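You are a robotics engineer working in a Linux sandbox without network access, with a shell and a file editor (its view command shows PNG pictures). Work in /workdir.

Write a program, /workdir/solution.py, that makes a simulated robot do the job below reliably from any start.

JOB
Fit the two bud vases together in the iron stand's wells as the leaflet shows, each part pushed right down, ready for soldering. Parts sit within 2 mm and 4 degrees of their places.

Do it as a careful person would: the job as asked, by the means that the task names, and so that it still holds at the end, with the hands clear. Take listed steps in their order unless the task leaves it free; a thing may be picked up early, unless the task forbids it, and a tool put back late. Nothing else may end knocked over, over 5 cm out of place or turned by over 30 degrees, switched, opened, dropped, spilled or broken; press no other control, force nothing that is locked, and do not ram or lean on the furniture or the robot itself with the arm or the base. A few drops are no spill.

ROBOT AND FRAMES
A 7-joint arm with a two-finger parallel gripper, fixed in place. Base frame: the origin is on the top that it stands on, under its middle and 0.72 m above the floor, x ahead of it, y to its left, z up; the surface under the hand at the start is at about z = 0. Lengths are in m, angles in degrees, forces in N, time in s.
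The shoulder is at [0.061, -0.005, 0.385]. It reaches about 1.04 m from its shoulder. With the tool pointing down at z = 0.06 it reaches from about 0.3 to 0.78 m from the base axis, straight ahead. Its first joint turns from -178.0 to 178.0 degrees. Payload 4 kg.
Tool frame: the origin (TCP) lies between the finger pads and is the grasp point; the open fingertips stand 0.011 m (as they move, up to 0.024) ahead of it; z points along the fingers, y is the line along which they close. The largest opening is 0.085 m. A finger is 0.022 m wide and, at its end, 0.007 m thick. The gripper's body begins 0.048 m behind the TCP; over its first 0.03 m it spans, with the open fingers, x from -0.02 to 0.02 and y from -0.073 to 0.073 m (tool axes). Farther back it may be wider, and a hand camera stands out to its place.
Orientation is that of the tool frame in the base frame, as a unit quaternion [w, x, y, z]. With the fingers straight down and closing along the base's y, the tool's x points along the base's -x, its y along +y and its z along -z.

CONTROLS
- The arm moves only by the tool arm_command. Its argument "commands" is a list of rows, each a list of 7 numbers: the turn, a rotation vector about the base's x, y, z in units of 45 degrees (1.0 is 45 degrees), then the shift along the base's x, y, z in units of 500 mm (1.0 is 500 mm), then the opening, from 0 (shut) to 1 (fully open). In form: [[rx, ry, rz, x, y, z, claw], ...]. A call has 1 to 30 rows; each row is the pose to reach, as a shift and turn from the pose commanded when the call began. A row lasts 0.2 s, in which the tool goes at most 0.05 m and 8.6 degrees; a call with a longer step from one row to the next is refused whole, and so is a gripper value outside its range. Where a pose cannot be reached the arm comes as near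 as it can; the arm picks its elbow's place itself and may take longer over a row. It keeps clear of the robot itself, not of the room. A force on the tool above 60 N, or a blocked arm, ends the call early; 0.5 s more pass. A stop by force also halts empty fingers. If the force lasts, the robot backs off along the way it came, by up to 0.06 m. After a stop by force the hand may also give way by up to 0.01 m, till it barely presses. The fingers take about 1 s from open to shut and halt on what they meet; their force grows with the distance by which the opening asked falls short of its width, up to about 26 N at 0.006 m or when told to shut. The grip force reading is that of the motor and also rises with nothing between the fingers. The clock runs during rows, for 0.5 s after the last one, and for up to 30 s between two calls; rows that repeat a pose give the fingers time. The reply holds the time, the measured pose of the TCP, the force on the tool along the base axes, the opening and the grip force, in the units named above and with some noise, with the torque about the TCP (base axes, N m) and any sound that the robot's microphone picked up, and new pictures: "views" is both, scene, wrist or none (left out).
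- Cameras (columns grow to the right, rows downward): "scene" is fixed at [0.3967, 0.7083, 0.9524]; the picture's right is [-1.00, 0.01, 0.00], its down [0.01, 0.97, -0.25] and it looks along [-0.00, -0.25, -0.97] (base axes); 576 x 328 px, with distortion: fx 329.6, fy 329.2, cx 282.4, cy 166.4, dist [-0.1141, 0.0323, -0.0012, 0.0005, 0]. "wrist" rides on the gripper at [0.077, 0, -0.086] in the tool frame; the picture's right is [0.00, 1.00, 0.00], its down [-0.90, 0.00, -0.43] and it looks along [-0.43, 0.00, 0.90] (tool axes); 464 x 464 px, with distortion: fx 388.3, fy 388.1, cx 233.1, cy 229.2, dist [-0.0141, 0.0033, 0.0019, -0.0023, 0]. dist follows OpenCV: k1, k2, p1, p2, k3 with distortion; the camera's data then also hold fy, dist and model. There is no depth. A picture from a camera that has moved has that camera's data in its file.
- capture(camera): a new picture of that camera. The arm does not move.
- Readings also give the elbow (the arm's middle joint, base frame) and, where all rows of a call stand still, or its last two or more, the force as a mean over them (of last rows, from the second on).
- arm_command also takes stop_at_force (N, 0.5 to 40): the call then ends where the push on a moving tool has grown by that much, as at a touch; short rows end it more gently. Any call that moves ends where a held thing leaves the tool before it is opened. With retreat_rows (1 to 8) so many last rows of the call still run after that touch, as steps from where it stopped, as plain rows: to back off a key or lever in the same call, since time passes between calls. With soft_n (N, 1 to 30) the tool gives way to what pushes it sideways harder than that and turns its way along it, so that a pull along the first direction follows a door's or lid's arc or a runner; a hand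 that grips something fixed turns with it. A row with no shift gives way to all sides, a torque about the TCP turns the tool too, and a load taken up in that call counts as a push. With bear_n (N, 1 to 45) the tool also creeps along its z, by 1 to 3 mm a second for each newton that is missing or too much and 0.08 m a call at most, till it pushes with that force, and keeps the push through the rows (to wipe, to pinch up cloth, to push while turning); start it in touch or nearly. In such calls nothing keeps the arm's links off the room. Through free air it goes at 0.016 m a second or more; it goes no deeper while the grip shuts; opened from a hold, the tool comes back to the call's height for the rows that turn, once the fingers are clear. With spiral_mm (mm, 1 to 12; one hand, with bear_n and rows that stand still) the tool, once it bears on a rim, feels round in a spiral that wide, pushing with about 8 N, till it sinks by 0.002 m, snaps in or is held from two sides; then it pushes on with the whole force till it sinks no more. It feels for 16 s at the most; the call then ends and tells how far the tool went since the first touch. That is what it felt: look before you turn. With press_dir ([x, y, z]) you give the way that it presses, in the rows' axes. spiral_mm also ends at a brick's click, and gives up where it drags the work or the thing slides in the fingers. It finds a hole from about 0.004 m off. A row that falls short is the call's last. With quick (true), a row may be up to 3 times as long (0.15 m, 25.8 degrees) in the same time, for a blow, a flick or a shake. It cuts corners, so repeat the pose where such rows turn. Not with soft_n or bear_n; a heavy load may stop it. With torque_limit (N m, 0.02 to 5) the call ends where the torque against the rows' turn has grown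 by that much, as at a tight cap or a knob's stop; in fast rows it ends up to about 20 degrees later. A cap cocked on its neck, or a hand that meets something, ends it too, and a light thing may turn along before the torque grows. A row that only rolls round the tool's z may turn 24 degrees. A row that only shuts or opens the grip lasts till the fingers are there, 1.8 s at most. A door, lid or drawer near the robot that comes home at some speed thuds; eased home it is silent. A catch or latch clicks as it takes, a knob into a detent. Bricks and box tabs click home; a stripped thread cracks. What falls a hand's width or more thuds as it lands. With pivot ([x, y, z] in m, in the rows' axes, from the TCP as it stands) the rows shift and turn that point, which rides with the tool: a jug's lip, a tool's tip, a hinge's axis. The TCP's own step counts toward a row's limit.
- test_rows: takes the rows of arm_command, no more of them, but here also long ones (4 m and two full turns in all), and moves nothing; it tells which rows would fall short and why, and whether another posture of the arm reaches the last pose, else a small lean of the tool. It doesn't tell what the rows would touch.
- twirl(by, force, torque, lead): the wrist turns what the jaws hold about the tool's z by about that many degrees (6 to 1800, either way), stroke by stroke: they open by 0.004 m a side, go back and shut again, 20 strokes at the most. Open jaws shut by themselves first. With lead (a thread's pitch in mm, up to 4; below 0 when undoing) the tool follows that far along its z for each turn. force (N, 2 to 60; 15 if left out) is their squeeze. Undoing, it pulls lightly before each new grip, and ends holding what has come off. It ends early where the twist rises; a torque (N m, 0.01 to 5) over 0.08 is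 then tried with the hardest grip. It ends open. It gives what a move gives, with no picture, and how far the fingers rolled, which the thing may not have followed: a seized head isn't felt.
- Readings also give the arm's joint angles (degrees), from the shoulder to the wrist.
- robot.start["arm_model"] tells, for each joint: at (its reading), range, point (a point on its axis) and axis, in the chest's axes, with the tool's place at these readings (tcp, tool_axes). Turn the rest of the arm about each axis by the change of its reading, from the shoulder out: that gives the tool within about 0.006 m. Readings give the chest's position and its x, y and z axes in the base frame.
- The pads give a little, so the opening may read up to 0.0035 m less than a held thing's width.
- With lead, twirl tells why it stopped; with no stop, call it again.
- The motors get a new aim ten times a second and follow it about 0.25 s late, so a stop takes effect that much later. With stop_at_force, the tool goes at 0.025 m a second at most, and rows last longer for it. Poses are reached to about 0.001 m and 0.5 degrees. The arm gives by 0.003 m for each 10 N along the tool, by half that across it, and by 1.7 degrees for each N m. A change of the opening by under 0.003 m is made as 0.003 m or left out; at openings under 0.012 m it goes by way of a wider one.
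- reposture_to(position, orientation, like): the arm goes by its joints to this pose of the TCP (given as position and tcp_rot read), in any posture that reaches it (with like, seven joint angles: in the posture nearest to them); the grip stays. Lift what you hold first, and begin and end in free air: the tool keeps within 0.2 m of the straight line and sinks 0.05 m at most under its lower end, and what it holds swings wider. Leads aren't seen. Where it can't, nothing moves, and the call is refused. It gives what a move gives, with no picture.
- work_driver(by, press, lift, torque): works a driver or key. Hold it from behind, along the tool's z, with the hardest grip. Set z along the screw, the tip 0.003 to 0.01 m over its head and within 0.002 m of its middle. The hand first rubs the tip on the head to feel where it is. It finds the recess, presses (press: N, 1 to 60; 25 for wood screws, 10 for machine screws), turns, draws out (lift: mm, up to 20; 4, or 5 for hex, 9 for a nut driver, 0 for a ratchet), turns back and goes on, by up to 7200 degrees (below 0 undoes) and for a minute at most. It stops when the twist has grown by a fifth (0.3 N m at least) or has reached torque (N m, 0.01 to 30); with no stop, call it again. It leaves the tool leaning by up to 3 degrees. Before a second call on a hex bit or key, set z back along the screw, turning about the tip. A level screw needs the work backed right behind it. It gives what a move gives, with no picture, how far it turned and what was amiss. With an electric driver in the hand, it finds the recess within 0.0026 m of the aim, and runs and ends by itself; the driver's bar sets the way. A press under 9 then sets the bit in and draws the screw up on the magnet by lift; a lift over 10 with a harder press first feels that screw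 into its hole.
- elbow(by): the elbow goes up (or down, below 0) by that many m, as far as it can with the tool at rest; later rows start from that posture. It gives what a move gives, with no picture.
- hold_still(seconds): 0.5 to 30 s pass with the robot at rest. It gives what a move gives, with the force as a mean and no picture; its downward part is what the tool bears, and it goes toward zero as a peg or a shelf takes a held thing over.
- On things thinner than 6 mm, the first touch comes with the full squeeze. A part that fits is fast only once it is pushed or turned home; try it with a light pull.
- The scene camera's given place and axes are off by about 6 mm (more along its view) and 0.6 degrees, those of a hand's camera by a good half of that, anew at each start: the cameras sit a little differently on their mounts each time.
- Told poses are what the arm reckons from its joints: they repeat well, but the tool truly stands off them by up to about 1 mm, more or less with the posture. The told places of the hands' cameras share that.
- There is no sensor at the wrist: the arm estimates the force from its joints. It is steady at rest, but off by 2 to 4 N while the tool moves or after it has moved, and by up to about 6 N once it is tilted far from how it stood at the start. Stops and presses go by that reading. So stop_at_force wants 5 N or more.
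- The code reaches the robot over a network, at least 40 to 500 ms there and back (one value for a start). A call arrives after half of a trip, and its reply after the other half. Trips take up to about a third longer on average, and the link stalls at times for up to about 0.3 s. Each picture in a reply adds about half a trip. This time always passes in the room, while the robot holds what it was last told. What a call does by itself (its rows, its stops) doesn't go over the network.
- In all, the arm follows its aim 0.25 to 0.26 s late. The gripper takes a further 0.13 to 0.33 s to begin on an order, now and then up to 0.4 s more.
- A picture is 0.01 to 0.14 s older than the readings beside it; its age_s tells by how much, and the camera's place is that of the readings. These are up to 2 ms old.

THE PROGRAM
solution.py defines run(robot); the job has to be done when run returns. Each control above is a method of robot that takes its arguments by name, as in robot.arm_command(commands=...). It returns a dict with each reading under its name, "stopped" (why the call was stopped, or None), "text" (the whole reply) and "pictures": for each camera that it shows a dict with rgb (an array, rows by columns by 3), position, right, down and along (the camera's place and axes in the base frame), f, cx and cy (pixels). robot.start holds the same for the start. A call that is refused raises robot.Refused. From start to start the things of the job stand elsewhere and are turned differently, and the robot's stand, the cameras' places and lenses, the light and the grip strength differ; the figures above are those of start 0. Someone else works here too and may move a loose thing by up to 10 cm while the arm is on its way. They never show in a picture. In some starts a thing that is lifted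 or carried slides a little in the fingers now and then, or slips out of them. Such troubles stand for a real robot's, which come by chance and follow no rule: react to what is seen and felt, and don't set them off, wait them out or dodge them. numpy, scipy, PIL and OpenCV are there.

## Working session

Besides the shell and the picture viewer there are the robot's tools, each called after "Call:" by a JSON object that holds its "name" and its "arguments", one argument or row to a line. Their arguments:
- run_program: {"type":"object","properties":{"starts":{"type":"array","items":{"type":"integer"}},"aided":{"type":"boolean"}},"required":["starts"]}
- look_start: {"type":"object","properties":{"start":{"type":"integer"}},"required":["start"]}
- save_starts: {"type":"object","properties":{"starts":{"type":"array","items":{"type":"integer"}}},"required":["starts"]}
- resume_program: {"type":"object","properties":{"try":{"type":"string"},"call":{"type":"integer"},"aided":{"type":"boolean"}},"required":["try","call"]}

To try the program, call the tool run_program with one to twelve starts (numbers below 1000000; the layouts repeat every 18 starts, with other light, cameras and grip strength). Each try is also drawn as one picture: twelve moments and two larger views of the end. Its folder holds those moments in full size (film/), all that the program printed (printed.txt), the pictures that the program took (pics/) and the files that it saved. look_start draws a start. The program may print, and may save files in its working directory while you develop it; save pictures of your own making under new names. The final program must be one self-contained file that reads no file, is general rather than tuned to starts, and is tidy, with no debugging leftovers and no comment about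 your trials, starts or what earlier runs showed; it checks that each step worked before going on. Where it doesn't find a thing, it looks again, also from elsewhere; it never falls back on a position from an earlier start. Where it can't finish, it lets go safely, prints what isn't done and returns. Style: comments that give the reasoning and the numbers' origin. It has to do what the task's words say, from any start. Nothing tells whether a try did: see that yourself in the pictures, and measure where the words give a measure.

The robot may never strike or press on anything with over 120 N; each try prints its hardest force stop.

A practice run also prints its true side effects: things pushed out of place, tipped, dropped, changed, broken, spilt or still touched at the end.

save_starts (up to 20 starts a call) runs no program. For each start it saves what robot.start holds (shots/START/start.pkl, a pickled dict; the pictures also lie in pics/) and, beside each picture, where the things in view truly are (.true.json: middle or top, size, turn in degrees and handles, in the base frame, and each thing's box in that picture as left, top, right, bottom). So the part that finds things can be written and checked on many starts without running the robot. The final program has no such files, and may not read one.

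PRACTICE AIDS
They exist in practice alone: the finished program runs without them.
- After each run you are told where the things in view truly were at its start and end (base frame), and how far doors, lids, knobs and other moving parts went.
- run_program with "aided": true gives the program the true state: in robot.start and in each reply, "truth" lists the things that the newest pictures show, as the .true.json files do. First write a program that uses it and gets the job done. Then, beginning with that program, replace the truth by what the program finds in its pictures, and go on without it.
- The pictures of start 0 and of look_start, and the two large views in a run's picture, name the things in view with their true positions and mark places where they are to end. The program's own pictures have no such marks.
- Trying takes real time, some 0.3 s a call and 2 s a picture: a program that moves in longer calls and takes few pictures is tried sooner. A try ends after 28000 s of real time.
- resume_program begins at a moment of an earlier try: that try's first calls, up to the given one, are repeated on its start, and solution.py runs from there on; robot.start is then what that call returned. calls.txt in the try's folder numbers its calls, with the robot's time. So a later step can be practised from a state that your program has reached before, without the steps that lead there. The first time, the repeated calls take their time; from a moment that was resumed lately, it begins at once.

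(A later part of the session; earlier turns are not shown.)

View /workdir/tmp/m.png

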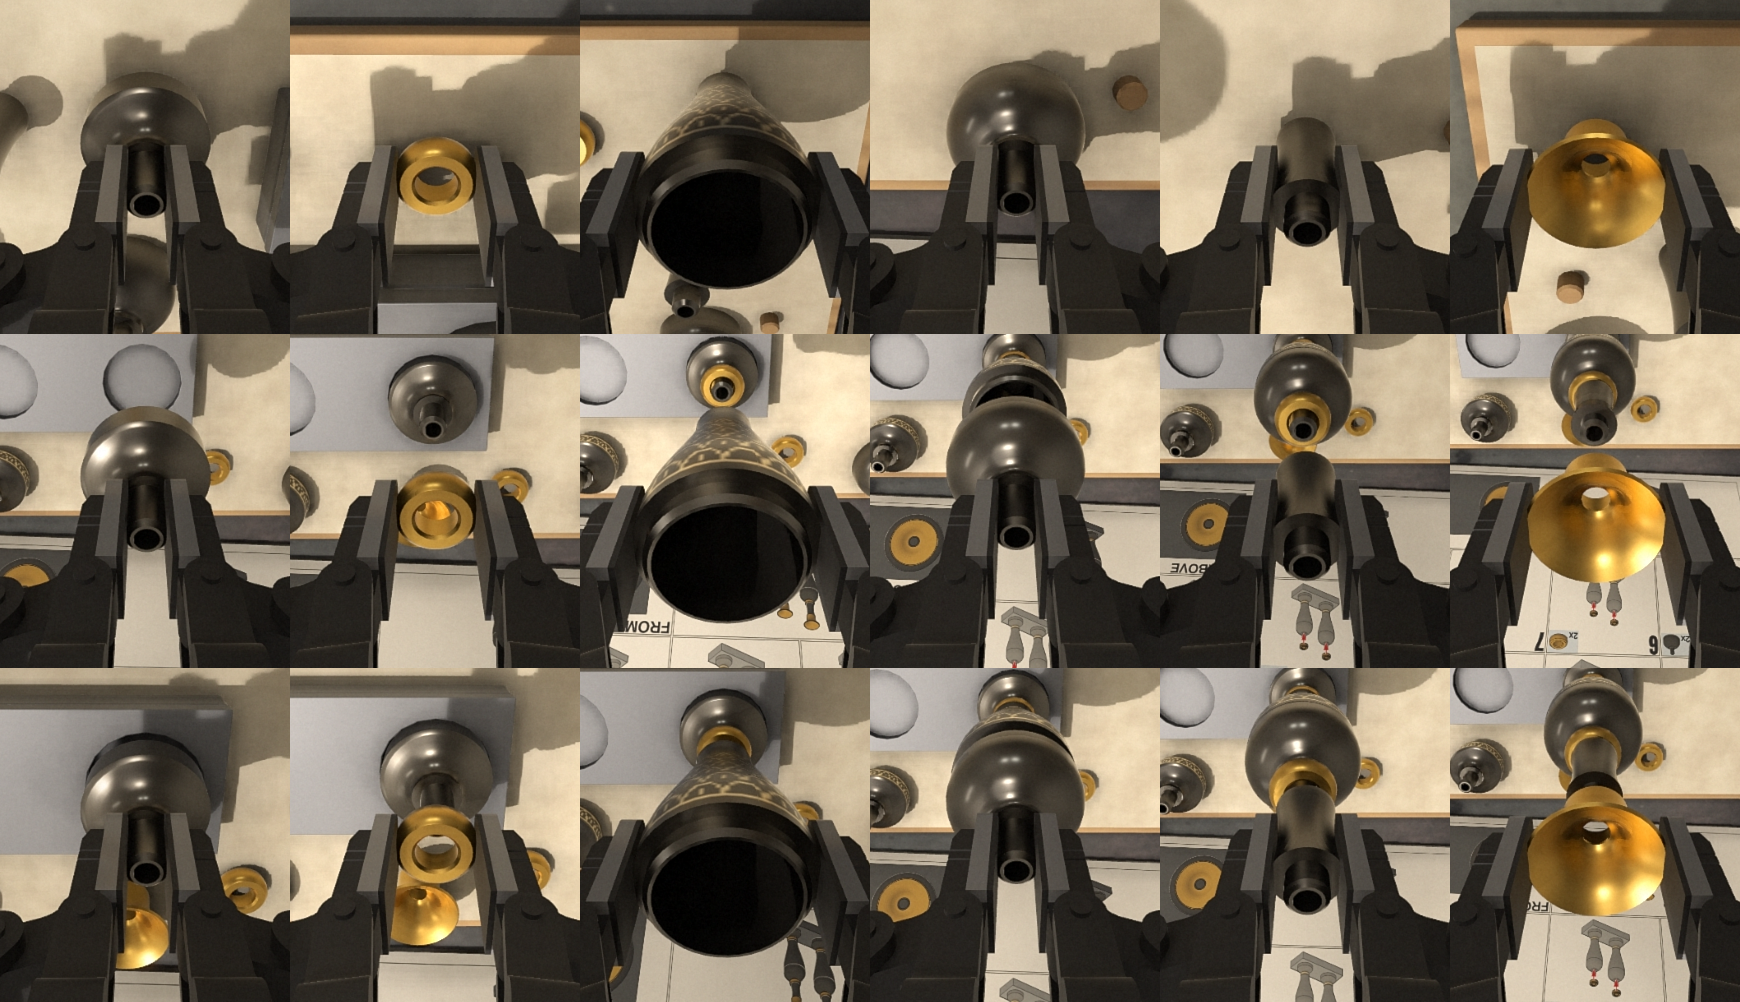

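View /workdir/tmp/m2.png

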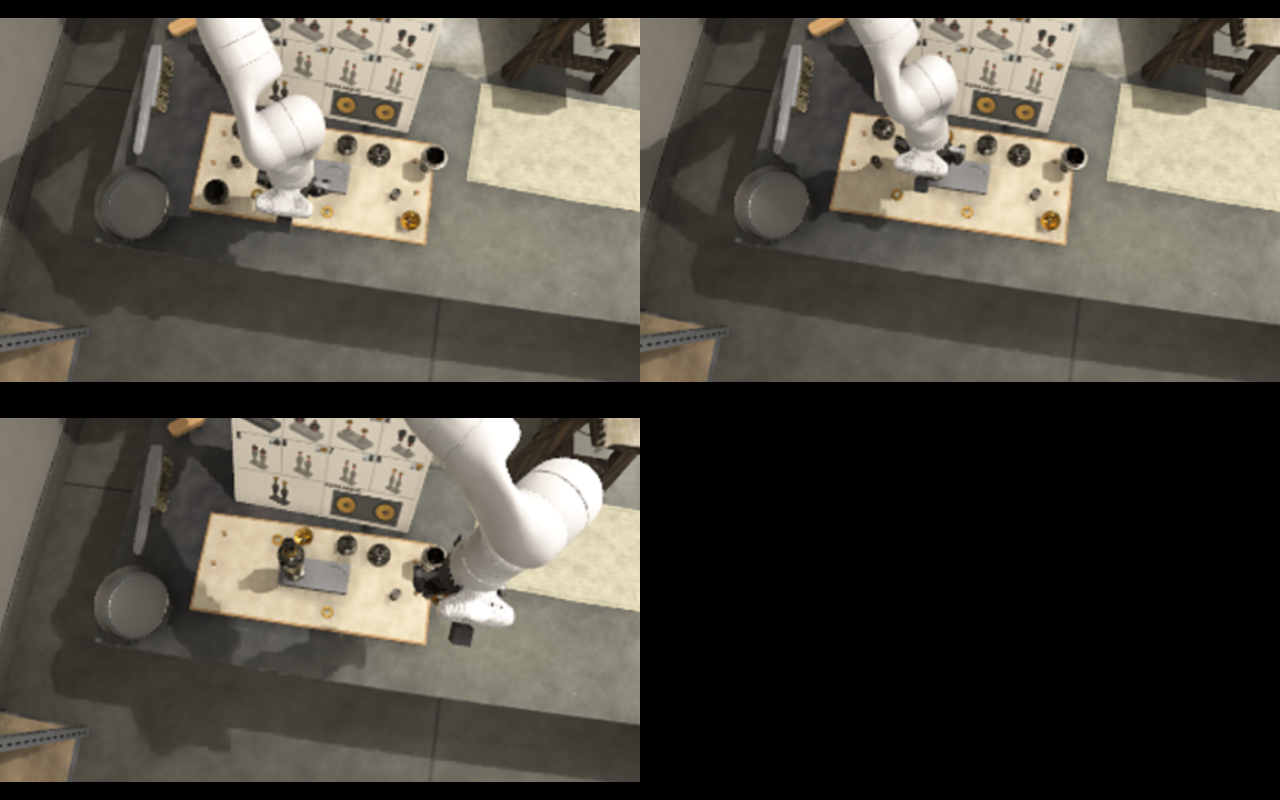

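```bash
cd /workdir; cat > tmp/a.py <<'EOF'
import json,numpy as np
np.set_printoptions(suppress=True,linewidth=200)
P=('vase foot','brass bead','engraved belly','vase shoulder','vase neck','flared mouth')
R=dict(zip(P,(24,13.5,27,27,10.5,22)))
B={2:(.51,.135,90),13:(.51,.135,90),5:(.56,.085,90),17:(.56,.085,90),3:(.336,.456,135),8:(.301,.421,135),11:(.336,.456,135),12:(.336,.456,135),15:(.336,.456,135)}
for i in range(18):
    t=[x for x in json.load(open(f'shots/{i}/pics/000_scene.true.json'))['things']]
    p=[x for x in t if x['name'] in P]; xy=np.array([x['centre'][:2] for x in p])*1e3
    r=np.array([R[x['name']] for x in p])
    D=np.linalg.norm(xy[:,None]-xy,axis=2)-r[:,None]-r+np.eye(14)*999
    s=f'{i} mean {xy.mean(0).round()} mingap {D.min():.0f} rad {np.hypot(*xy.T).min():.0f}-{np.hypot(*xy.T).max():.0f}'
    if i in B:
        c=np.array(B[i][:2])*1e3;a=np.radians(B[i][2]);u=np.array([np.cos(a),np.sin(a)]);v=np.array([u[1],-u[0]])
        d=np.minimum(np.linalg.norm(xy-c-45*u,axis=1),np.linalg.norm(xy-c+45*u,axis=1))
        s+=' '+' '.join(f"{x['name'].split()[1][:3]}{dd:.0f}" for x,dd in zip(p,d) if dd<95)+f' uv {np.abs((xy-c)@u).max():.0f} {((xy-c)@v).min():.0f} {((xy-c)@v).max():.0f}'
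        for x in t:
            if x['name'] in('bud vase leaflet','water dish','hand brush'): s+=f" {x['name'][:5]} {((np.array(x['centre'][:2])*1e3-c)@np.c_[u,v]).round()} {x['yaw']-B[i][2]:.0f}"
    print(s)
EOF
python3 tmp/a.py
```

```text
0 mean [324. 483.] mingap 19 rad 471-696
1 mean [346. 436.] mingap 23 rad 474-728
2 mean [507. 165.] mingap 31 rad 419-725 bea71 bea70 nec72 uv 252 -108 106
3 mean [348. 445.] mingap 25 rad 477-686 bel76 bea87 nec80 uv 253 -110 107 bud v [  -3. -283.] -6
4 mean [327. 479.] mingap 27 rad 456-706
5 mean [592.  90.] mingap 24 rad 510-707 bea71 bea69 bea85 bea70 nec69 uv 254 -91 110
6 mean [363. 415.] mingap 25 rad 460-683
7 mean [345. 428.] mingap 24 rad 460-706
8 mean [322. 399.] mingap 18 rad 434-619 bea70 bel76 bea93 nec63 uv 233 -87 106 bud v [ -52. -255.] 3
9 mean [508. 157.] mingap 30 rad 409-687
10 mean [537. 156.] mingap 23 rad 449-725
11 mean [329. 462.] mingap 19 rad 490-741 foo88 sho85 bea70 bea88 mou89 uv 255 -101 99 bud v [  42. -294.] -2
12 mean [325. 454.] mingap 34 rad 454-706 foo92 bea93 bea86 uv 258 -107 95 bud v [ -82. -264.] 4
13 mean [508. 150.] mingap 23 rad 426-687 foo83 foo86 bea89 bea77 bea80 mou81 uv 251 -86 86 bud v [  -4. -246.] -3
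14 mean [330. 464.] mingap 26 rad 469-720
15 mean [354. 441.] mingap 22 rad 454-667 bea80 nec80 uv 252 -108 107 bud v [  22. -286.] 2
16 mean [353. 448.] mingap 23 rad 478-692
17 mean [557.  88.] mingap 24 rad 468-695 bea84 sho94 bea86 nec72 uv 259 -108 105
```

```bash
cd /workdir; cat > tmp/aided.py <<'EOF'
import numpy as np, pickle, cv2
from scipy.spatial.transform import Rotation as Rot
MM=1e-3
BOARD_Z=0.012
PROF={
 'foot':[(24,0),(24,12),(17,19),(9.5,24),(9.5,27.5),(6.3,27.5),(6.3,47)],
 'bead':[(11,0),(13.5,3),(13.5,7),(11,10)],
 'belly':[(10,0),(20,40),(27,65),(27,78),(24,78),(24,85)],
 'shoulder':[(27,0),(27,8),(22,18),(11,26),(10.5,29),(6.3,29),(6.3,48)],
 'neck':[(10.5,0),(10.5,36),(6.3,36),(6.3,45)],
 'mouth':[(12,0),(12,12),(14,19),(22,26),(22,28)]}
PROF={k:np.array(v)*MM for k,v in PROF.items()}
NAME={'vase foot':'foot','brass bead':'bead','engraved belly':'belly','vase shoulder':'shoulder','vase neck':'neck','flared mouth':'mouth'}
GRIP={'foot':(0.0126,0.0305),'bead':(0.027,0.002),'belly':(0.054,0.058),'shoulder':(0.0126,0.032),'neck':(0.021,0.015),'mouth':(0.044,0.016)}
STEPS=[('foot',0.028,0.034),('bead',0.0555,0.075),('belly',0.066,0.075),('shoulder',0.144,0.151),('bead',0.173,0.192),('neck',0.183,0.192),('mouth',0.219,0.228)]
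def tip(w):
    s=(w/2-0.0059)/0.057
    return 0.024-0.057*(1-np.sqrt(1-s*s))
def orient(yaw,tilt=0):
    return Rot.from_euler('ZY',[yaw,tilt],degrees=True).as_matrix()@np.diag([1.,-1,-1])
def hand_points(w):
    t=tip(w);h=w/2
    B=[(-.012,.012,h,h+.009,t-.015,t),(-.015,.015,h,h+.022,t-.04,t-.015),(-.02,.02,0.3*h,min(.073,h+.045),-.048,t-.04),(-.021,.021,0,.073,-.078,-.048),
       (-.038,.038,0,.045,-.145,-.078),(-.02,.02,0,.073,-.1,-.078),(-.046,.046,0,.046,-.26,-.145),(0,.085,0,.05,-.19,-.13),(.03,.11,0,.025,-.135,-.066)]
    P=[]
    for x0,x1,y0,y1,z0,z1 in B:
        g=np.stack(np.meshgrid(np.linspace(x0,x1,int((x1-x0)/.01)+2),np.linspace(y0,y1,int((y1-y0)/.01)+2),[z0,z1]),-1).reshape(-1,3)
        P+=[g,g*[1,-1,1]]
    return np.vstack(P)
def clearance(P,obst,board):
    c=1.
    for kind,base in obst:
        pr=PROF[kind]; rmax=np.maximum.accumulate(pr[::-1,0])[::-1]
        z=P[:,2]-base[2]
        d=np.linalg.norm(P[:,:2]-base[:2],axis=1)-np.interp(z-.004,pr[:,1],rmax)
        c=min(c,np.maximum(d,z-pr[-1,1]).min())
    cen,u,v=board; a=(P[:,:2]-cen)@u; b=(P[:,:2]-cen)@v
    c=min(c,np.maximum(np.maximum(abs(a)-.078,abs(b)-.034),P[:,2]-.034).min())
    c=min(c,np.maximum(b+.135+.45*P[:,2],P[:,2]-.27).min())
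    return c
class Arm:
    def __init__(s,robot):
        s.r=robot;s.last=robot.start;s.p=np.array(robot.start['position']);s.g=1.;s.tilt=0.;s.log=[]
        s.yaw=180. if robot.start['joint angles'][6]>0 else -180.
    def go(s,p=None,yaw=None,tilt=None,w=None,step=.035,hold=1,tag=None,views='wrist',free=True,**kw):
        p=s.p if p is None else np.array(p,float);yaw=s.yaw if yaw is None else yaw;tilt=s.tilt if tilt is None else tilt
        if w is not None: s.g=float(np.clip(w/.085,0,1))
        if abs(yaw-s.yaw)>140: s.go((s.p+p)/2,(s.yaw+yaw)/2,(s.tilt+tilt)/2,step=step,hold=0)
        d=p-s.p;n=int(min(28,max(1,np.ceil(np.linalg.norm(d)/step),np.ceil(np.hypot(yaw-s.yaw,tilt-s.tilt)/7))));R0=orient(s.yaw,s.tilt)
        rows=[[*(Rot.from_matrix(orient(s.yaw+f*(yaw-s.yaw),s.tilt+f*(tilt-s.tilt))@R0.T).as_rotvec(degrees=True)/45),*(d*f/.5),s.g] for f in np.arange(1,n+1)/n]
        rows=np.array(rows+[rows[-1]]*min(hold,30-n)).tolist()
        if tag: kw['views']=views
        L=s.last=s.r.arm_command(commands=rows,**kw)
        s.p,s.yaw,s.tilt=p,yaw,tilt
        e=np.array(L['position'])-p
        if L['stopped'] or (free and np.linalg.norm(e)>.003): print('   ! resync',np.round(e*1e3,1),L['stopped']); s.p=np.array(L['position'])
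        elif free and hold: s.p=s.p+.3*e
        if 'sound' in L: print('   ! sound',L['sound'])
        M=dict(L); M['pictures']={k:{**v,'rgb':None} for k,v in L['pictures'].items()}; s.log.append((tag,M))
        return L
    def show(s,tag):
        L=s.last;print('  ',tag,L['time_s'],L['position'],'F',L.get('mean force',L['force']),'w',L['width'],'gf',L['grasp_force'])
def things(L): return [(NAME[t['name']],np.r_[t['centre'][:2],t['foot_top_z'][0]],t['tilt']) for t in L['truth'] if t['name'] in NAME]
def run(robot):
    a=Arm(robot)
    try: job(robot,a)
    finally: pickle.dump(a.log,open('log.pkl','wb'))
def job(robot,a):
    parts=[(k,b) for k,b,t in things(robot.start)]
    cen=np.mean([b[:2] for k,b in parts],0); nat=45. if cen[1]>.3 else 0.
    a.go([*a.p[:2],.37]); v=np.array([np.cos(np.radians(nat)),np.sin(np.radians(nat))]);u=np.array([-v[1],v[0]])
    L=a.go([*(cen+.04*v),.33],nat,tag='first',hold=2)
    cen=np.array([t['centre'][:2] for t in L['truth'] if 'stand' in t['name']][0]); board=(cen,u,v)
    for s_ in (-1,1): a.go([*(cen+.04*v+s_*.13*u),.33],nat,tag='survey',hold=2)
    for dy,z in ((-100,.24),(0,.17),(100,.17)):
        y=nat+dy; a.go([*(cen+orient(y)[:2,0]*.0),z],y,tag='cal',hold=2)
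    built=[]
    def safe(): return max([.1]+[b[2]+PROF[k][-1,1] for k,b in built])+.02
    def travel(p,yaw,tilt,below,**kw):
        z=max(safe()+below,p[2])
        if a.p[2]<z-.005: a.go([*a.p[:2],z],hold=0)
        a.go([*p[:2],z],yaw,tilt,hold=0)
        return a.go(p,hold=2,**kw)
    for si,(kind,seat,top) in enumerate(STEPS):
        for side in (-1,1):
            print('==',kind,side)
            d,th=GRIP[kind];op=min(.085,d+.018)
            HP=hand_points(op)
            i=min([i for i,(k,b) in enumerate(parts) if k==kind],key=lambda i:np.linalg.norm(parts[i][1][:2]-cen))
            base=parts.pop(i)[1]
            for attempt in range(4):
                best=None
                for tilt in (0,10,-10,18,-18):
                    for yaw in nat+np.arange(-130,131,10):
                        R=orient(yaw,tilt); p=base+[0,0,th+.011*abs(np.sin(np.radians(tilt)))]-R[:,2]*tip(d)
                        c=clearance(p+HP@R.T,parts+built,board)
                        bg=base[:2]-orient(yaw)[:2,0]*.07-cen
                        sc=min(c,.012)*1e3-abs(tilt)*.25-abs(yaw-nat)*.01-20*max(0,abs(bg@u)-.27,abs(bg@v)-.12)
                        if best is None or sc>best[0]: best=(sc,c,yaw,tilt,p-base)
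                _,c,yaw,tilt,off=best; print('   plan',np.round(base,3),'clear %.1f'%(c*1e3),yaw,tilt)
                moved=False
                for h in (.11,.045,0):
                    if h>.1: L=travel(base+off+[0,0,h],yaw,tilt,.03,tag=kind+' look',w=op)
                    else: L=a.go(base+off+[0,0,h],tag=kind+' look',hold=2,step=.015)
                    c=[b for k,b,t in things(L) if k==kind and np.linalg.norm(b-base)<.02]
                    if not c or np.linalg.norm(c[0]-base)>.002:
                        print('   ! MOVED at',h,c); moved=True
                        a.go([*a.p[:2],.25]);L=a.go([*(cen+.04*v),.36],nat,0,w=.085,tag='resurvey',views='both')
                        new=[(k,b) for k,b,t in things(L) if k==kind and b[2]<.02 and all(np.linalg.norm(b-q)>.003 for _,q in parts)]
                        print(new); base=new[0][1]; break
                if not moved: break
            a.go(w=0,hold=3,tag=kind+' grip'); a.show('grip'); off=np.array(a.last['position'])-base; R0=orient(yaw,tilt); inhand=-R0.T@off
            def held(L):
                T=things(L); e=np.array(L['position'])+orient(a.yaw,a.tilt)@inhand
                c=min([x for x in T if x[0]==kind],key=lambda x:np.linalg.norm(x[1]-e),default=None)
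                if c is None or np.linalg.norm(c[1]-e)>.0016 or c[2]>1: print('   ! INHAND',L['time_s'],None if c is None else (np.round(orient(a.yaw).T@(c[1]-e)*1e3,1),c[2]),L['width'],L['stopped'])
                return c
            held(a.go(a.p+[0,0,.02],step=.01,tag=kind+' lifted'))
            well=cen+side*.045*u
            y2=nat-side*90
            offv=-orient(y2,tilt)@inhand
            L=travel(np.r_[well,top+.06]+offv,y2,tilt,offv[2],tag=kind+' over'); c=held(L)
            if L['width']<d-.005 or c is None:
                print('LOST',things(L)); a.go([*(cen+.04*v),.36],nat,0,w=.085,tag='lost',views='both'); print(things(a.last)); return
            if si: well=[b for k,b,t in things(L) if k==STEPS[si-1][0] and abs(b[2]-STEPS[si-1][1])<.004 and np.linalg.norm(b[:2]-well)<.02][0][:2]
            L=a.go(np.r_[well,top+.004]+offv,tag=kind+' hover',hold=2,step=.015); c=held(L)
            if np.linalg.norm(c[1]-np.r_[well,top+.004])>.0018:
                offv=np.array(L['position'])-c[1]; a.go(np.r_[well,top+.004]+offv,hold=2)
            L=a.go(np.r_[well,seat-.005]+offv,step=.0015,stop_at_force=6,free=False,hold=0)
            print('   seat err %.1f'%((L['position'][2]-offv[2]-seat)*1e3)); a.show('touch')
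            if L['position'][2]-offv[2]-seat>.002:
                L=a.go(hold=3,bear_n=10,spiral_mm=3,free=False,press_dir=[0,0,-1]); a.p=np.array(L['position'])
                print('   SPIRAL seat err %.1f'%((L['position'][2]-offv[2]-seat)*1e3),[x for x in L['text'].split('\n') if x.split(':')[0] not in L]); a.show('spiral')
            a.go(a.p-[0,0,.004],hold=2,free=False,step=.002); a.show('push')
            if side>0:
                a.go(a.p+[0,0,.011],hold=2,free=False,step=.002); a.show('pull')
                a.go(a.p-[0,0,.007],hold=2,free=False,step=.002); a.show('back')
            else: a.go(a.p+[0,0,.004],hold=2,free=False,step=.002); a.show('relax')
            a.go(w=op,hold=2,free=False)
            a.go(a.p+[0,0,.05],step=.015,hold=0,free=False)
            L=a.go(a.p+[0,0,.04],hold=2,tag=kind+' done')
            c=min([x for x in things(L) if x[0]==kind],key=lambda x:np.linalg.norm(x[1]-np.r_[well,seat]))
            print('   done',np.round((c[1]-np.r_[cen+side*.045*u,seat])*1e3,1),c[2])
            built.append((kind,np.r_[well,seat]))
EOF
cp tmp/aided.py solution.py
```

```text
(no output)
```

Call:
{"name": "run_program", "arguments": {
  "starts": [2,8],
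  "aided": true
}}

```text
start 2: the program ran to its end; ended at 513 s after 246 calls; force stops 0; side effects: none; picture: runs/006_start2/film.png
truly, at the start (base frame, m): vase foot middle [0.41, 0.194, 0.036], turned -22.0 degrees; vase foot middle [0.612, 0.279, 0.036], turned -150.0 degrees; brass bead middle [0.488, -0.09, 0.017], turned 118.0 degrees; brass bead middle [0.515, 0.31, 0.017], turned 90.0 degrees; engraved belly middle [0.402, -0.117, 0.055], turned -135.0 degrees; engraved belly middle [0.44, 0.36, 0.055], turned 90.0 degrees; vase shoulder middle [0.418, 0.03, 0.036], turned 125.0 degrees; vase shoulder middle [0.44, 0.275, 0.036], turned 90.0 degrees; brass bead middle [0.578, 0.159, 0.017], turned -2.0 degrees; brass bead middle [0.529, 0.247, 0.017], turned 117.0 degrees; vase neck middle [0.515, 0.018, 0.035], turned 180.0 degrees; vase neck middle [0.555, 0.352, 0.035], turned -152.0 degrees; flared mouth middle [0.585, -0.09, 0.026], turned 90.0 degrees; flared mouth middle [0.616, 0.383, 0.026], turned -117.0 degrees; iron soldering stand middle [0.51, 0.135, 0.023], turned 90.0 degrees; vase parts board middle [0.51, 0.135, 0.01], turned 90.0 degrees
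truly, at the end (base frame, m): vase foot middle [0.511, 0.09, 0.052], turned 158.0 degrees; vase foot middle [0.51, 0.181, 0.052], turned 119.0 degrees; brass bead middle [0.511, 0.181, 0.178], turned 28.0 degrees; brass bead middle [0.512, 0.09, 0.178], turned -180.0 degrees; engraved belly middle [0.511, 0.181, 0.108], turned 135.0 degrees; engraved belly middle [0.511, 0.09, 0.108], turned 180.0 degrees; vase shoulder middle [0.512, 0.09, 0.168], turned 145.0 degrees; vase shoulder middle [0.51, 0.181, 0.168], turned 0.0 degrees; brass bead middle [0.511, 0.09, 0.061], turned 88.0 degrees; brass bead middle [0.51, 0.181, 0.061], turned -52.0 degrees; vase neck middle [0.512, 0.09, 0.205], turned -30.0 degrees; vase neck middle [0.511, 0.181, 0.205], turned 118.0 degrees; flared mouth middle [0.512, 0.09, 0.233], turned 180.0 degrees; flared mouth middle [0.511, 0.181, 0.233], turned 153.0 degrees; iron soldering stand middle [0.51, 0.135, 0.023], turned 90.0 degrees; vase parts board middle [0.51, 0.135, 0.01], turned 90.0 degrees
e [0. 1. 0.] 0
== neck -1
   plan [0.515 0.018 0.012] clear 13.7 -60.0 10
   grip 384.8 [0.5171, 0.0147, 0.0524] F [-0.63, -1.12, 0.02] w 0.02 gf 22.4
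   ! resync [0.6 0.5 5.1] stopped in row 12: the force on the tool changed by as much as was asked; the commanded pose now lies on the row's line, as far along as the tool got
   seat err 0.1
   touch 400.8 [0.5124, 0.0944, 0.2235] F [-1.1, -0.7, 1.9] w 0.02 gf 21.6
   push 402.4 [0.5126, 0.0945, 0.2234] F [-1.9, -0.65, 9.46] w 0.02 gf 21.8
   relax 404.1 [0.5123, 0.0943, 0.2235] F [-1.26, 0.16, 1.15] w 0.02 gf 21.6
   done [ 2. -0.  0.] 0
== neck 1
   plan [0.555 0.352 0.012] clear 24.1 0.0 0
   grip 419.9 [0.555, 0.3524, 0.0514] F [0.25, -0.87, 0.95] w 0.0205 gf 22.7
   ! resync [0.1 0.2 5. ] stopped in row 12: the force on the tool changed by as much as was asked; the commanded pose now lies on the row's line, as far along as the tool got
   seat err 0.0
   touch 433.0 [0.5105, 0.1812, 0.2224] F [0.4, 0.2, 0.9] w 0.0205 gf 21.9
   push 434.7 [0.511, 0.1812, 0.2223] F [-0.85, 0.43, 7.23] w 0.0205 gf 21.5
   pull 436.9 [0.5106, 0.1808, 0.2288] F [-0.85, -0.63, -1.28] w 0.0205 gf 22.4
   back 438.8 [0.5105, 0.181, 0.2225] F [1.01, -0.64, 0.46] w 0.0205 gf 21.7
   done [1. 1. 0.] 0
== mouth -1
   plan [ 0.585 -0.09   0.012] clear 74.0 0.0 0
   grip 455.1 [0.5852, -0.0897, 0.0502] F [-0.29, 0.06, 1.25] w 0.0435 gf 21.6
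   ! resync [0.4 0.2 5. ] stopped in row 13: the force on the tool changed by as much as was asked; the commanded pose now lies on the row's line, as far along as the tool got
   seat err -0.0
   touch 468.8 [0.5121, 0.0904, 0.2572] F [0.5, -0.1, 1.0] w 0.0435 gf 21.2
   push 470.4 [0.5122, 0.0903, 0.2571] F [0.02, -0.32, 8.32] w 0.0435 gf 22.5
   relax 472.1 [0.5117, 0.0899, 0.2571] F [0.38, -0.38, 0.96] w 0.0435 gf 21.8
   done [ 2. -0.  0.] 0
== mouth 1
   plan [0.616 0.383 0.012] clear 97.0 0.0 0
   grip 488.2 [0.6164, 0.3828, 0.0498] F [-0.13, 0.05, 0.25] w 0.0435 gf 21.5
   ! resync [-0.1  0.5  5.1] stopped in row 13: the force on the tool changed by as much as was asked; the commanded pose now lies on the row's line, as far along as the tool got
   seat err 0.1
   touch 502.1 [0.5107, 0.1811, 0.2569] F [0.1, -1.2, 0.7] w 0.0435 gf 21.8
   push 503.7 [0.5112, 0.1811, 0.2568] F [-1.37, -0.92, 7.2] w 0.0435 gf 22.2
   pull 506.0 [0.5108, 0.1809, 0.2636] F [0.09, -0.75, -1.51] w 0.0435 gf 21.7
   back 507.8 [0.5105, 0.1805, 0.2569] F [-0.06, -0.11, 0.26] w 0.0435 gf 21.9
   done [1. 1. 0.] 0

start 8: the program ran to its end; ended at 164 s after 68 calls; force stops 0; side effects: none; picture: runs/006_start8/film.png
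truly, at the start (base frame, m): vase foot middle [0.477, 0.395, 0.036], turned -173.0 degrees; vase foot middle [0.25, 0.551, 0.036], turned -50.0 degrees; brass bead middle [0.374, 0.333, 0.017], turned -119.0 degrees; brass bead middle [0.38, 0.484, 0.017], turned 171.0 degrees; engraved belly middle [0.41, 0.212, 0.055], turned 135.0 degrees; engraved belly middle [0.32, 0.51, 0.055], turned -43.0 degrees; vase shoulder middle [0.35, 0.272, 0.036], turned 135.0 degrees; vase shoulder middle [0.083, 0.533, 0.036], turned -28.0 degrees; brass bead middle [0.475, 0.277, 0.017], turned 20.0 degrees; brass bead middle [0.231, 0.368, 0.017], turned 155.0 degrees; vase neck middle [0.303, 0.334, 0.035], turned 59.0 degrees; vase neck middle [0.191, 0.526, 0.035], turned -130.0 degrees; flared mouth middle [0.513, 0.315, 0.026], turned 135.0 degrees; flared mouth middle [0.153, 0.477, 0.026], turned 162.0 degrees; bud vase leaflet middle [0.158, 0.204, 0.133], turned 138.0 degrees; iron soldering stand middle [0.301, 0.421, 0.023], turned 135.0 degrees
truly, at the end (base frame, m): vase foot middle [0.269, 0.453, 0.052], turned 99.0 degrees; vase foot middle [0.333, 0.389, 0.052], turned 79.0 degrees; brass bead middle [0.374, 0.333, 0.017], turned -119.0 degrees; brass bead middle [0.379, 0.483, 0.017], turned 137.0 degrees; engraved belly middle [0.41, 0.212, 0.055], turned 135.0 degrees; engraved belly middle [0.32, 0.51, 0.055], turned -43.0 degrees; vase shoulder middle [0.35, 0.272, 0.036], turned 135.0 degrees; vase shoulder middle [0.083, 0.533, 0.036], turned -28.0 degrees; brass bead middle [0.475, 0.277, 0.017], turned 20.0 degrees; brass bead middle [0.333, 0.389, 0.061], turned -75.0 degrees; vase neck middle [0.303, 0.334, 0.035], turned 59.0 degrees;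 vase neck middle [0.191, 0.526, 0.035], turned -130.0 degrees; flared mouth middle [0.513, 0.315, 0.026], turned 135.0 degrees; flared mouth middle [0.153, 0.477, 0.026], turned 162.0 degrees; iron soldering stand middle [0.301, 0.421, 0.023], turned 135.0 degrees; vase parts board middle [0.301, 0.421, 0.01], turned 135.0 degrees
 the tool got
   seat err -0.2
   touch 91.0 [0.2691, 0.4531, 0.0847] F [1.7, -3.3, 0.9] w 0.0129 gf 21.7
   push 92.8 [0.2691, 0.4531, 0.0847] F [0.6, -5.63, 8.52] w 0.0129 gf 21.2
   pull 95.3 [0.2689, 0.4532, 0.0913] F [-0.76, -1.17, 0.36] w 0.0129 gf 22.4
   back 97.4 [0.2689, 0.4532, 0.0846] F [1.42, -1.23, 3.11] w 0.0129 gf 22.2
   done [-0.2  0.2  0. ] 0
== bead -1
   plan [0.231 0.368 0.012] clear 12.9 5.0 0
   grip 113.9 [0.2307, 0.3677, 0.0374] F [0.06, -0.98, 1.13] w 0.0269 gf 22.6
   ! resync [-0.   0.2  5.5] stopped in row 17: the force on the tool changed by as much as was asked; the commanded pose now lies on the row's line, as far along as the tool got
   seat err 0.5
   touch 130.1 [0.3334, 0.3892, 0.0814] F [0.2, -0.4, 2.5] w 0.0269 gf 22.0
   push 131.9 [0.3334, 0.3893, 0.0813] F [-1.14, -2.53, 10.95] w 0.0269 gf 21.9
   relax 133.9 [0.3334, 0.3892, 0.0814] F [0.21, -0.5, 2.63] w 0.0269 gf 22.1
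   done [ 0.2 -0.2  0.5] 0
== bead 1
   plan [0.38  0.484 0.012] clear 14.1 -5.0 0
   grip 152.4 [0.38, 0.4837, 0.0376] F [-0.05, -1.78, 2.76] w 0.0269 gf 21.6
   ! resync [-0.3 -0.3  1.1] stopped in row 3: the held thing left the tool; the commanded pose is now the measured one
   ! INHAND 159.5 (array([90.3,  0.2, 79.2]), 0) 0.0 None
LOST [('foot', array([0.269, 0.453, 0.028]), 0), ('foot', array([0.333, 0.389, 0.028]), 0), ('bead', array([0.374, 0.333, 0.012]), 0), ('bead', array([0.379, 0.483, 0.012]), 0), ('belly', array([0.41 , 0.212, 0.012]), 0), ('belly', array([0.32 , 0.51 , 0.012]), 0), ('shoulder', array([0.35 , 0.272, 0.012]), 0), ('shoulder', array([0.083, 0.533, 0.012]), 0), ('bead', array([0.475, 0.277, 0.012]), 0), ('bead', array([0.333, 0.389, 0.056]), 0), ('neck', array([0.303, 0.334, 0.012]), 0), ('neck', array([0.191, 0.526, 0.012]), 0), ('mouth', array([0.513, 0.315, 0.012]), 0), ('mouth', array([0.153, 0.477, 0.012]), 0)]
[('foot', array([0.269, 0.453, 0.028]), 0), ('foot', array([0.333, 0.389, 0.028]), 0), ('bead', array([0.374, 0.333, 0.012]), 0), ('bead', array([0.379, 0.483, 0.012]), 0), ('belly', array([0.41 , 0.212, 0.012]), 0), ('belly', array([0.32 , 0.51 , 0.012]), 0), ('shoulder', array([0.35 , 0.272, 0.012]), 0), ('shoulder', array([0.083, 0.533, 0.012]), 0), ('bead', array([0.475, 0.277, 0.012]), 0), ('bead', array([0.333, 0.389, 0.056]), 0), ('neck', array([0.303, 0.334, 0.012]), 0), ('neck', array([0.191, 0.526, 0.012]), 0), ('mouth', array([0.513, 0.315, 0.012]), 0), ('mouth', array([0.153, 0.477, 0.012]), 0)]
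```

```bash
cd /workdir; grep -v "resync.*force on the tool" runs/006_start2/printed.txt | grep -E "==|!|pull|SPIRAL|seat|plan" | cut -c1-130 | paste -sd' ' | sed 's/==/\n==/g; s/  */ /g'; head -20 runs/006_start8/printed.txt | cut -c1-150; tail -8 runs/006_start8/calls.txt
```

```text
== foot -1 plan [0.41 0.194 0.012] clear 12.2 -90.0 0 seat err 0.1 
== foot 1 plan [0.612 0.279 0.012] clear 32.8 0.0 0 seat err -0.0 pull 92.5 [0.5093, 0.1804, 0.0896] F [0.06, 0.9, -2.63] w 0.0127 gf 21.8 
== bead -1 plan [0.578 0.159 0.012] clear 19.0 0.0 0 seat err 0.7 
== bead 1 plan [0.529 0.247 0.012] clear 14.0 80.0 0 seat err 0.2 pull 163.7 [0.5098, 0.1811, 0.0885] F [0.41, -0.29, -0.92] w 0.0267 gf 21.4 
== belly -1 plan [0.44 0.36 0.012] clear 29.5 0.0 0 seat err 0.0 
== belly 1 plan [ 0.402 -0.117 0.012] clear 48.5 0.0 0 seat err 0.1 pull 231.2 [0.5097, 0.1807, 0.1515] F [-0.17, -0.69, -2.08] w 0.0532 gf 21.5 
== shoulder -1 plan [0.418 0.03 0.012] clear 15.1 70.0 0 seat err -0.2 
== shoulder 1 plan [0.44 0.275 0.012] clear 25.8 0.0 0 seat err 0.0 pull 299.1 [0.5094, 0.1811, 0.2071] F [-0.65, -0.7, -1.69] w 0.0127 gf 22.1 
== bead -1 plan [0.515 0.31 0.012] clear 13.7 0.0 0 seat err 0.0 
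== bead 1 plan [ 0.488 -0.09 0.012] clear 29.2 0.0 0 seat err 0.0 pull 368.8 [0.5097, 0.1809, 0.2057] F [1.12, -1.22, -1.67] w 0.0267 gf 22.0 
== neck -1 plan [0.515 0.018 0.012] clear 13.7 -60.0 10 seat err 0.1 
== neck 1 plan [0.555 0.352 0.012] clear 24.1 0.0 0 seat err 0.0 pull 436.9 [0.5106, 0.1808, 0.2288] F [-0.85, -0.63, -1.28] w 0.0205 gf 22.4 
== mouth -1 plan [ 0.585 -0.09 0.012] clear 74.0 0.0 0 seat err -0.0 
== mouth 1 plan [0.616 0.383 0.012] clear 97.0 0.0 0 seat err 0.1 pull 506.0 [0.5108, 0.1809, 0.2636] F [0.09, -0.75, -1.51] w 0.0435 gf 21.7
== foot -1
   plan [0.25  0.551 0.012] clear 19.3 5.0 0
   grip 40.1 [0.2496, 0.5512, 0.0664] F [1.62, -1.48, 0.81] w 0.0129 gf 21.3
   ! resync [-0.1  0.1  5.1] stopped in row 9: the force on the tool changed by as much as was asked; the commanded pose now lies on the row's line, a
   seat err 0.1
   touch 54.5 [0.3328, 0.3888, 0.0825] F [0.9, -2.1, 2.6] w 0.0129 gf 21.6
   push 56.4 [0.3328, 0.3888, 0.0825] F [-0.48, -4.23, 10.87] w 0.0129 gf 21.8
   relax 58.2 [0.3328, 0.3889, 0.0825] F [1.0, -2.07, 2.91] w 0.0129 gf 21.8
   done [ 0.2 -0.2  0. ] 0
== foot 1
   plan [0.477 0.395 0.012] clear 25.5 45.0 0
   grip 75.9 [0.4767, 0.3947, 0.0664] F [1.73, -1.41, 1.06] w 0.0129 gf 21.7
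   ! INHAND 77.6 (array([-0.1, -0.1,  2.1]), 0) 0.0129 None
   ! INHAND 84.2 (array([-0.4, -0.2,  2.9]), 0) 0.0129 None
   ! INHAND 86.5 (array([0. , 0.4, 2.5]), 0) 0.0129 None
   ! resync [-0.1 -0.3  4.8] stopped in row 11: the force on the tool changed by as much as was asked; the commanded pose now lies on the row's line, 
   seat err -0.2
   touch 91.0 [0.2691, 0.4531, 0.0847] F [1.7, -3.3, 0.9] w 0.0129 gf 21.7
   push 92.8 [0.2691, 0.4531, 0.0847] F [0.6, -5.63, 8.52] w 0.0129 gf 21.2
   pull 95.3 [0.2689, 0.4532, 0.0913] F [-0.76, -1.17, 0.36] w 0.0129 gf 22.4
61 148.0 s arm_command
62 150.0 s arm_command
63 152.4 s arm_command
64 154.2 s arm_command
65 156.1 s arm_command
66 158.1 s arm_command
67 159.5 s arm_command
68 163.3 s arm_command
```

```bash
cd /workdir; cat > tmp/a.py <<'EOF'
import pickle,numpy as np
L=pickle.load(open('runs/006_start8/log.pkl','rb'))
for t,l in L[-9:]:
    b=[(x['centre'],x['tilt']) for x in l.get('truth',[]) if x['name']=='brass bead' and abs(x['centre'][1]-.483)<.03]
    print(t,l['time_s'],l['position'],l['width'],l['grasp_force'],l['stopped'],b,[x for x in l['text'].split('\n') if x.split(':')[0] not in l])
EOF
python3 tmp/a.py; ls -la --time-style=full-iso runs/006_start*/printed.txt runs/006_start*/solution.py runs/006_start*/pics/000_scene.png
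```

```text
bead look 145.7 [0.3803, 0.4843, 0.1479] 0.0452 0.0 None [([0.38, 0.484, 0.017], 0)] []
bead look 148.0 [0.3802, 0.4835, 0.0819] 0.0452 0.1 None [([0.38, 0.484, 0.017], 0)] []
bead look 150.0 [0.38, 0.4838, 0.0377] 0.0452 0.0 None [([0.38, 0.484, 0.017], 0)] []
bead grip 152.4 [0.38, 0.4837, 0.0376] 0.0269 21.6 None [([0.38, 0.484, 0.017], 0)] []
bead lifted 154.2 [0.3802, 0.4839, 0.0575] 0.0269 22.0 None [([0.38, 0.484, 0.037], 0)] []
None 156.1 [0.3798, 0.4836, 0.1617] 0.0 14.5 stopped in row 3: the held thing left the tool; the commanded pose is now the measured one [([0.379, 0.483, 0.017], 0)] []
None 158.1 [0.2689, 0.4533, 0.1607] 0.0 15.9 None [([0.379, 0.483, 0.017], 0)] []
bead over 159.5 [0.2691, 0.4528, 0.1608] 0.0 16.7 None [([0.379, 0.483, 0.017], 0)] []
lost 163.3 [0.3289, 0.4493, 0.3592] 0.085 0.0 None [([0.379, 0.483, 0.017], 0)] []
-rw-r--r-- 1 agent agent 276635 1970-01-01 00:00:00.000000000 +0000 runs/006_start2/pics/000_scene.png
-rw-r--r-- 1 agent agent   8698 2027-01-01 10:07:46.749811128 +0000 runs/006_start2/printed.txt
-rw-r--r-- 1 agent agent   9483 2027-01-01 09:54:45.706543830 +0000 runs/006_start2/solution.py
-rw-r--r-- 1 agent agent 319473 1970-01-01 00:00:00.000000000 +0000 runs/006_start8/pics/000_scene.png
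-rw-r--r-- 1 agent agent   3560 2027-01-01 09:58:28.281790716 +0000 runs/006_start8/printed.txt
-rw-r--r-- 1 agent agent   9483 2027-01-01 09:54:45.840556152 +0000 runs/006_start8/solution.py
```

```bash
cd /workdir; python3 - <<'EOF'
s=open('tmp/aided.py').read()
s=s.replace("MM=1e-3\n","MM=1e-3\nimport builtins\n_f=open('dbg.txt','w')\ndef print(*a): builtins.print(*a,file=_f,flush=True)\n",1)
s=s.replace("        for side in (-1,1):\n            print('==',kind,side)","        todo=[-1,1]\n        while todo:\n            side=todo[0]\n            print('==',kind,side)")
s=s.replace("print('LOST',things(L)); a.go([*(cen+.04*v),.36],nat,0,w=.085,tag='lost',views='both'); print(things(a.last)); return",
"""a.go([*(cen+.04*v),.36],nat,0,w=.085,tag='lost',views='both')
                new=[(k,b,t) for k,b,t in things(a.last) if k==kind and all(np.linalg.norm(b-q)>.003 for _,q in parts+built)]
                print('   ! LOST',base,new)
                if len(new)!=1 or new[0][2]>3: return
                parts.append(new[0][:2]); continue""")
s=s.replace("            built.append((kind,np.r_[well,seat]))","            built.append((kind,np.r_[well,seat])); todo.pop(0)")
s=s.replace("if side>0:\n","if side>0 and si%3==2:\n")
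s=s.replace("if L['stopped'] or (free and np.linalg.norm(e)>.003): print('   ! resync',np.round(e*1e3,1),L['stopped']); s.p=np.array(L['position'])",
"""if L['stopped'] or (free and np.linalg.norm(e)>.003):
            if 'as much as' not in str(L['stopped']): print('   ! resync',L['time_s'],L['position'],np.round(e*1e3,1),L['stopped'])
            s.p=np.array(L['position'])
            if L['stopped']:
                q=L['tcp_rot'];R=Rot.from_quat([*q[1:],q[0]]).as_matrix()@np.diag([1.,-1,-1]);y,t,_=Rot.from_matrix(R).as_euler('ZYX',degrees=True)
                if abs((y-s.yaw+180)%360-180)>1 or abs(t-s.tilt)>1: s.yaw=(y0+yaw)/2+(y-(y0+yaw)/2+180)%360-180;s.tilt=t""")
s=s.replace("        d=p-s.p;n=","        y0=s.yaw;d=p-s.p;n=")
s=s.replace("cen=np.array([t['centre'][:2] for t in L['truth'] if 'stand' in t['name']][0]);","cen=np.array([t['centre'][:2] for t in L['truth'] if 'stand' in t['name']][0]); print(cen,[t for t in L['truth'] if 'stand' in t['name']]);")
open('tmp/aided.py','w').write(s)
EOF
cp tmp/aided.py solution.py
```

```text
(no output)
```

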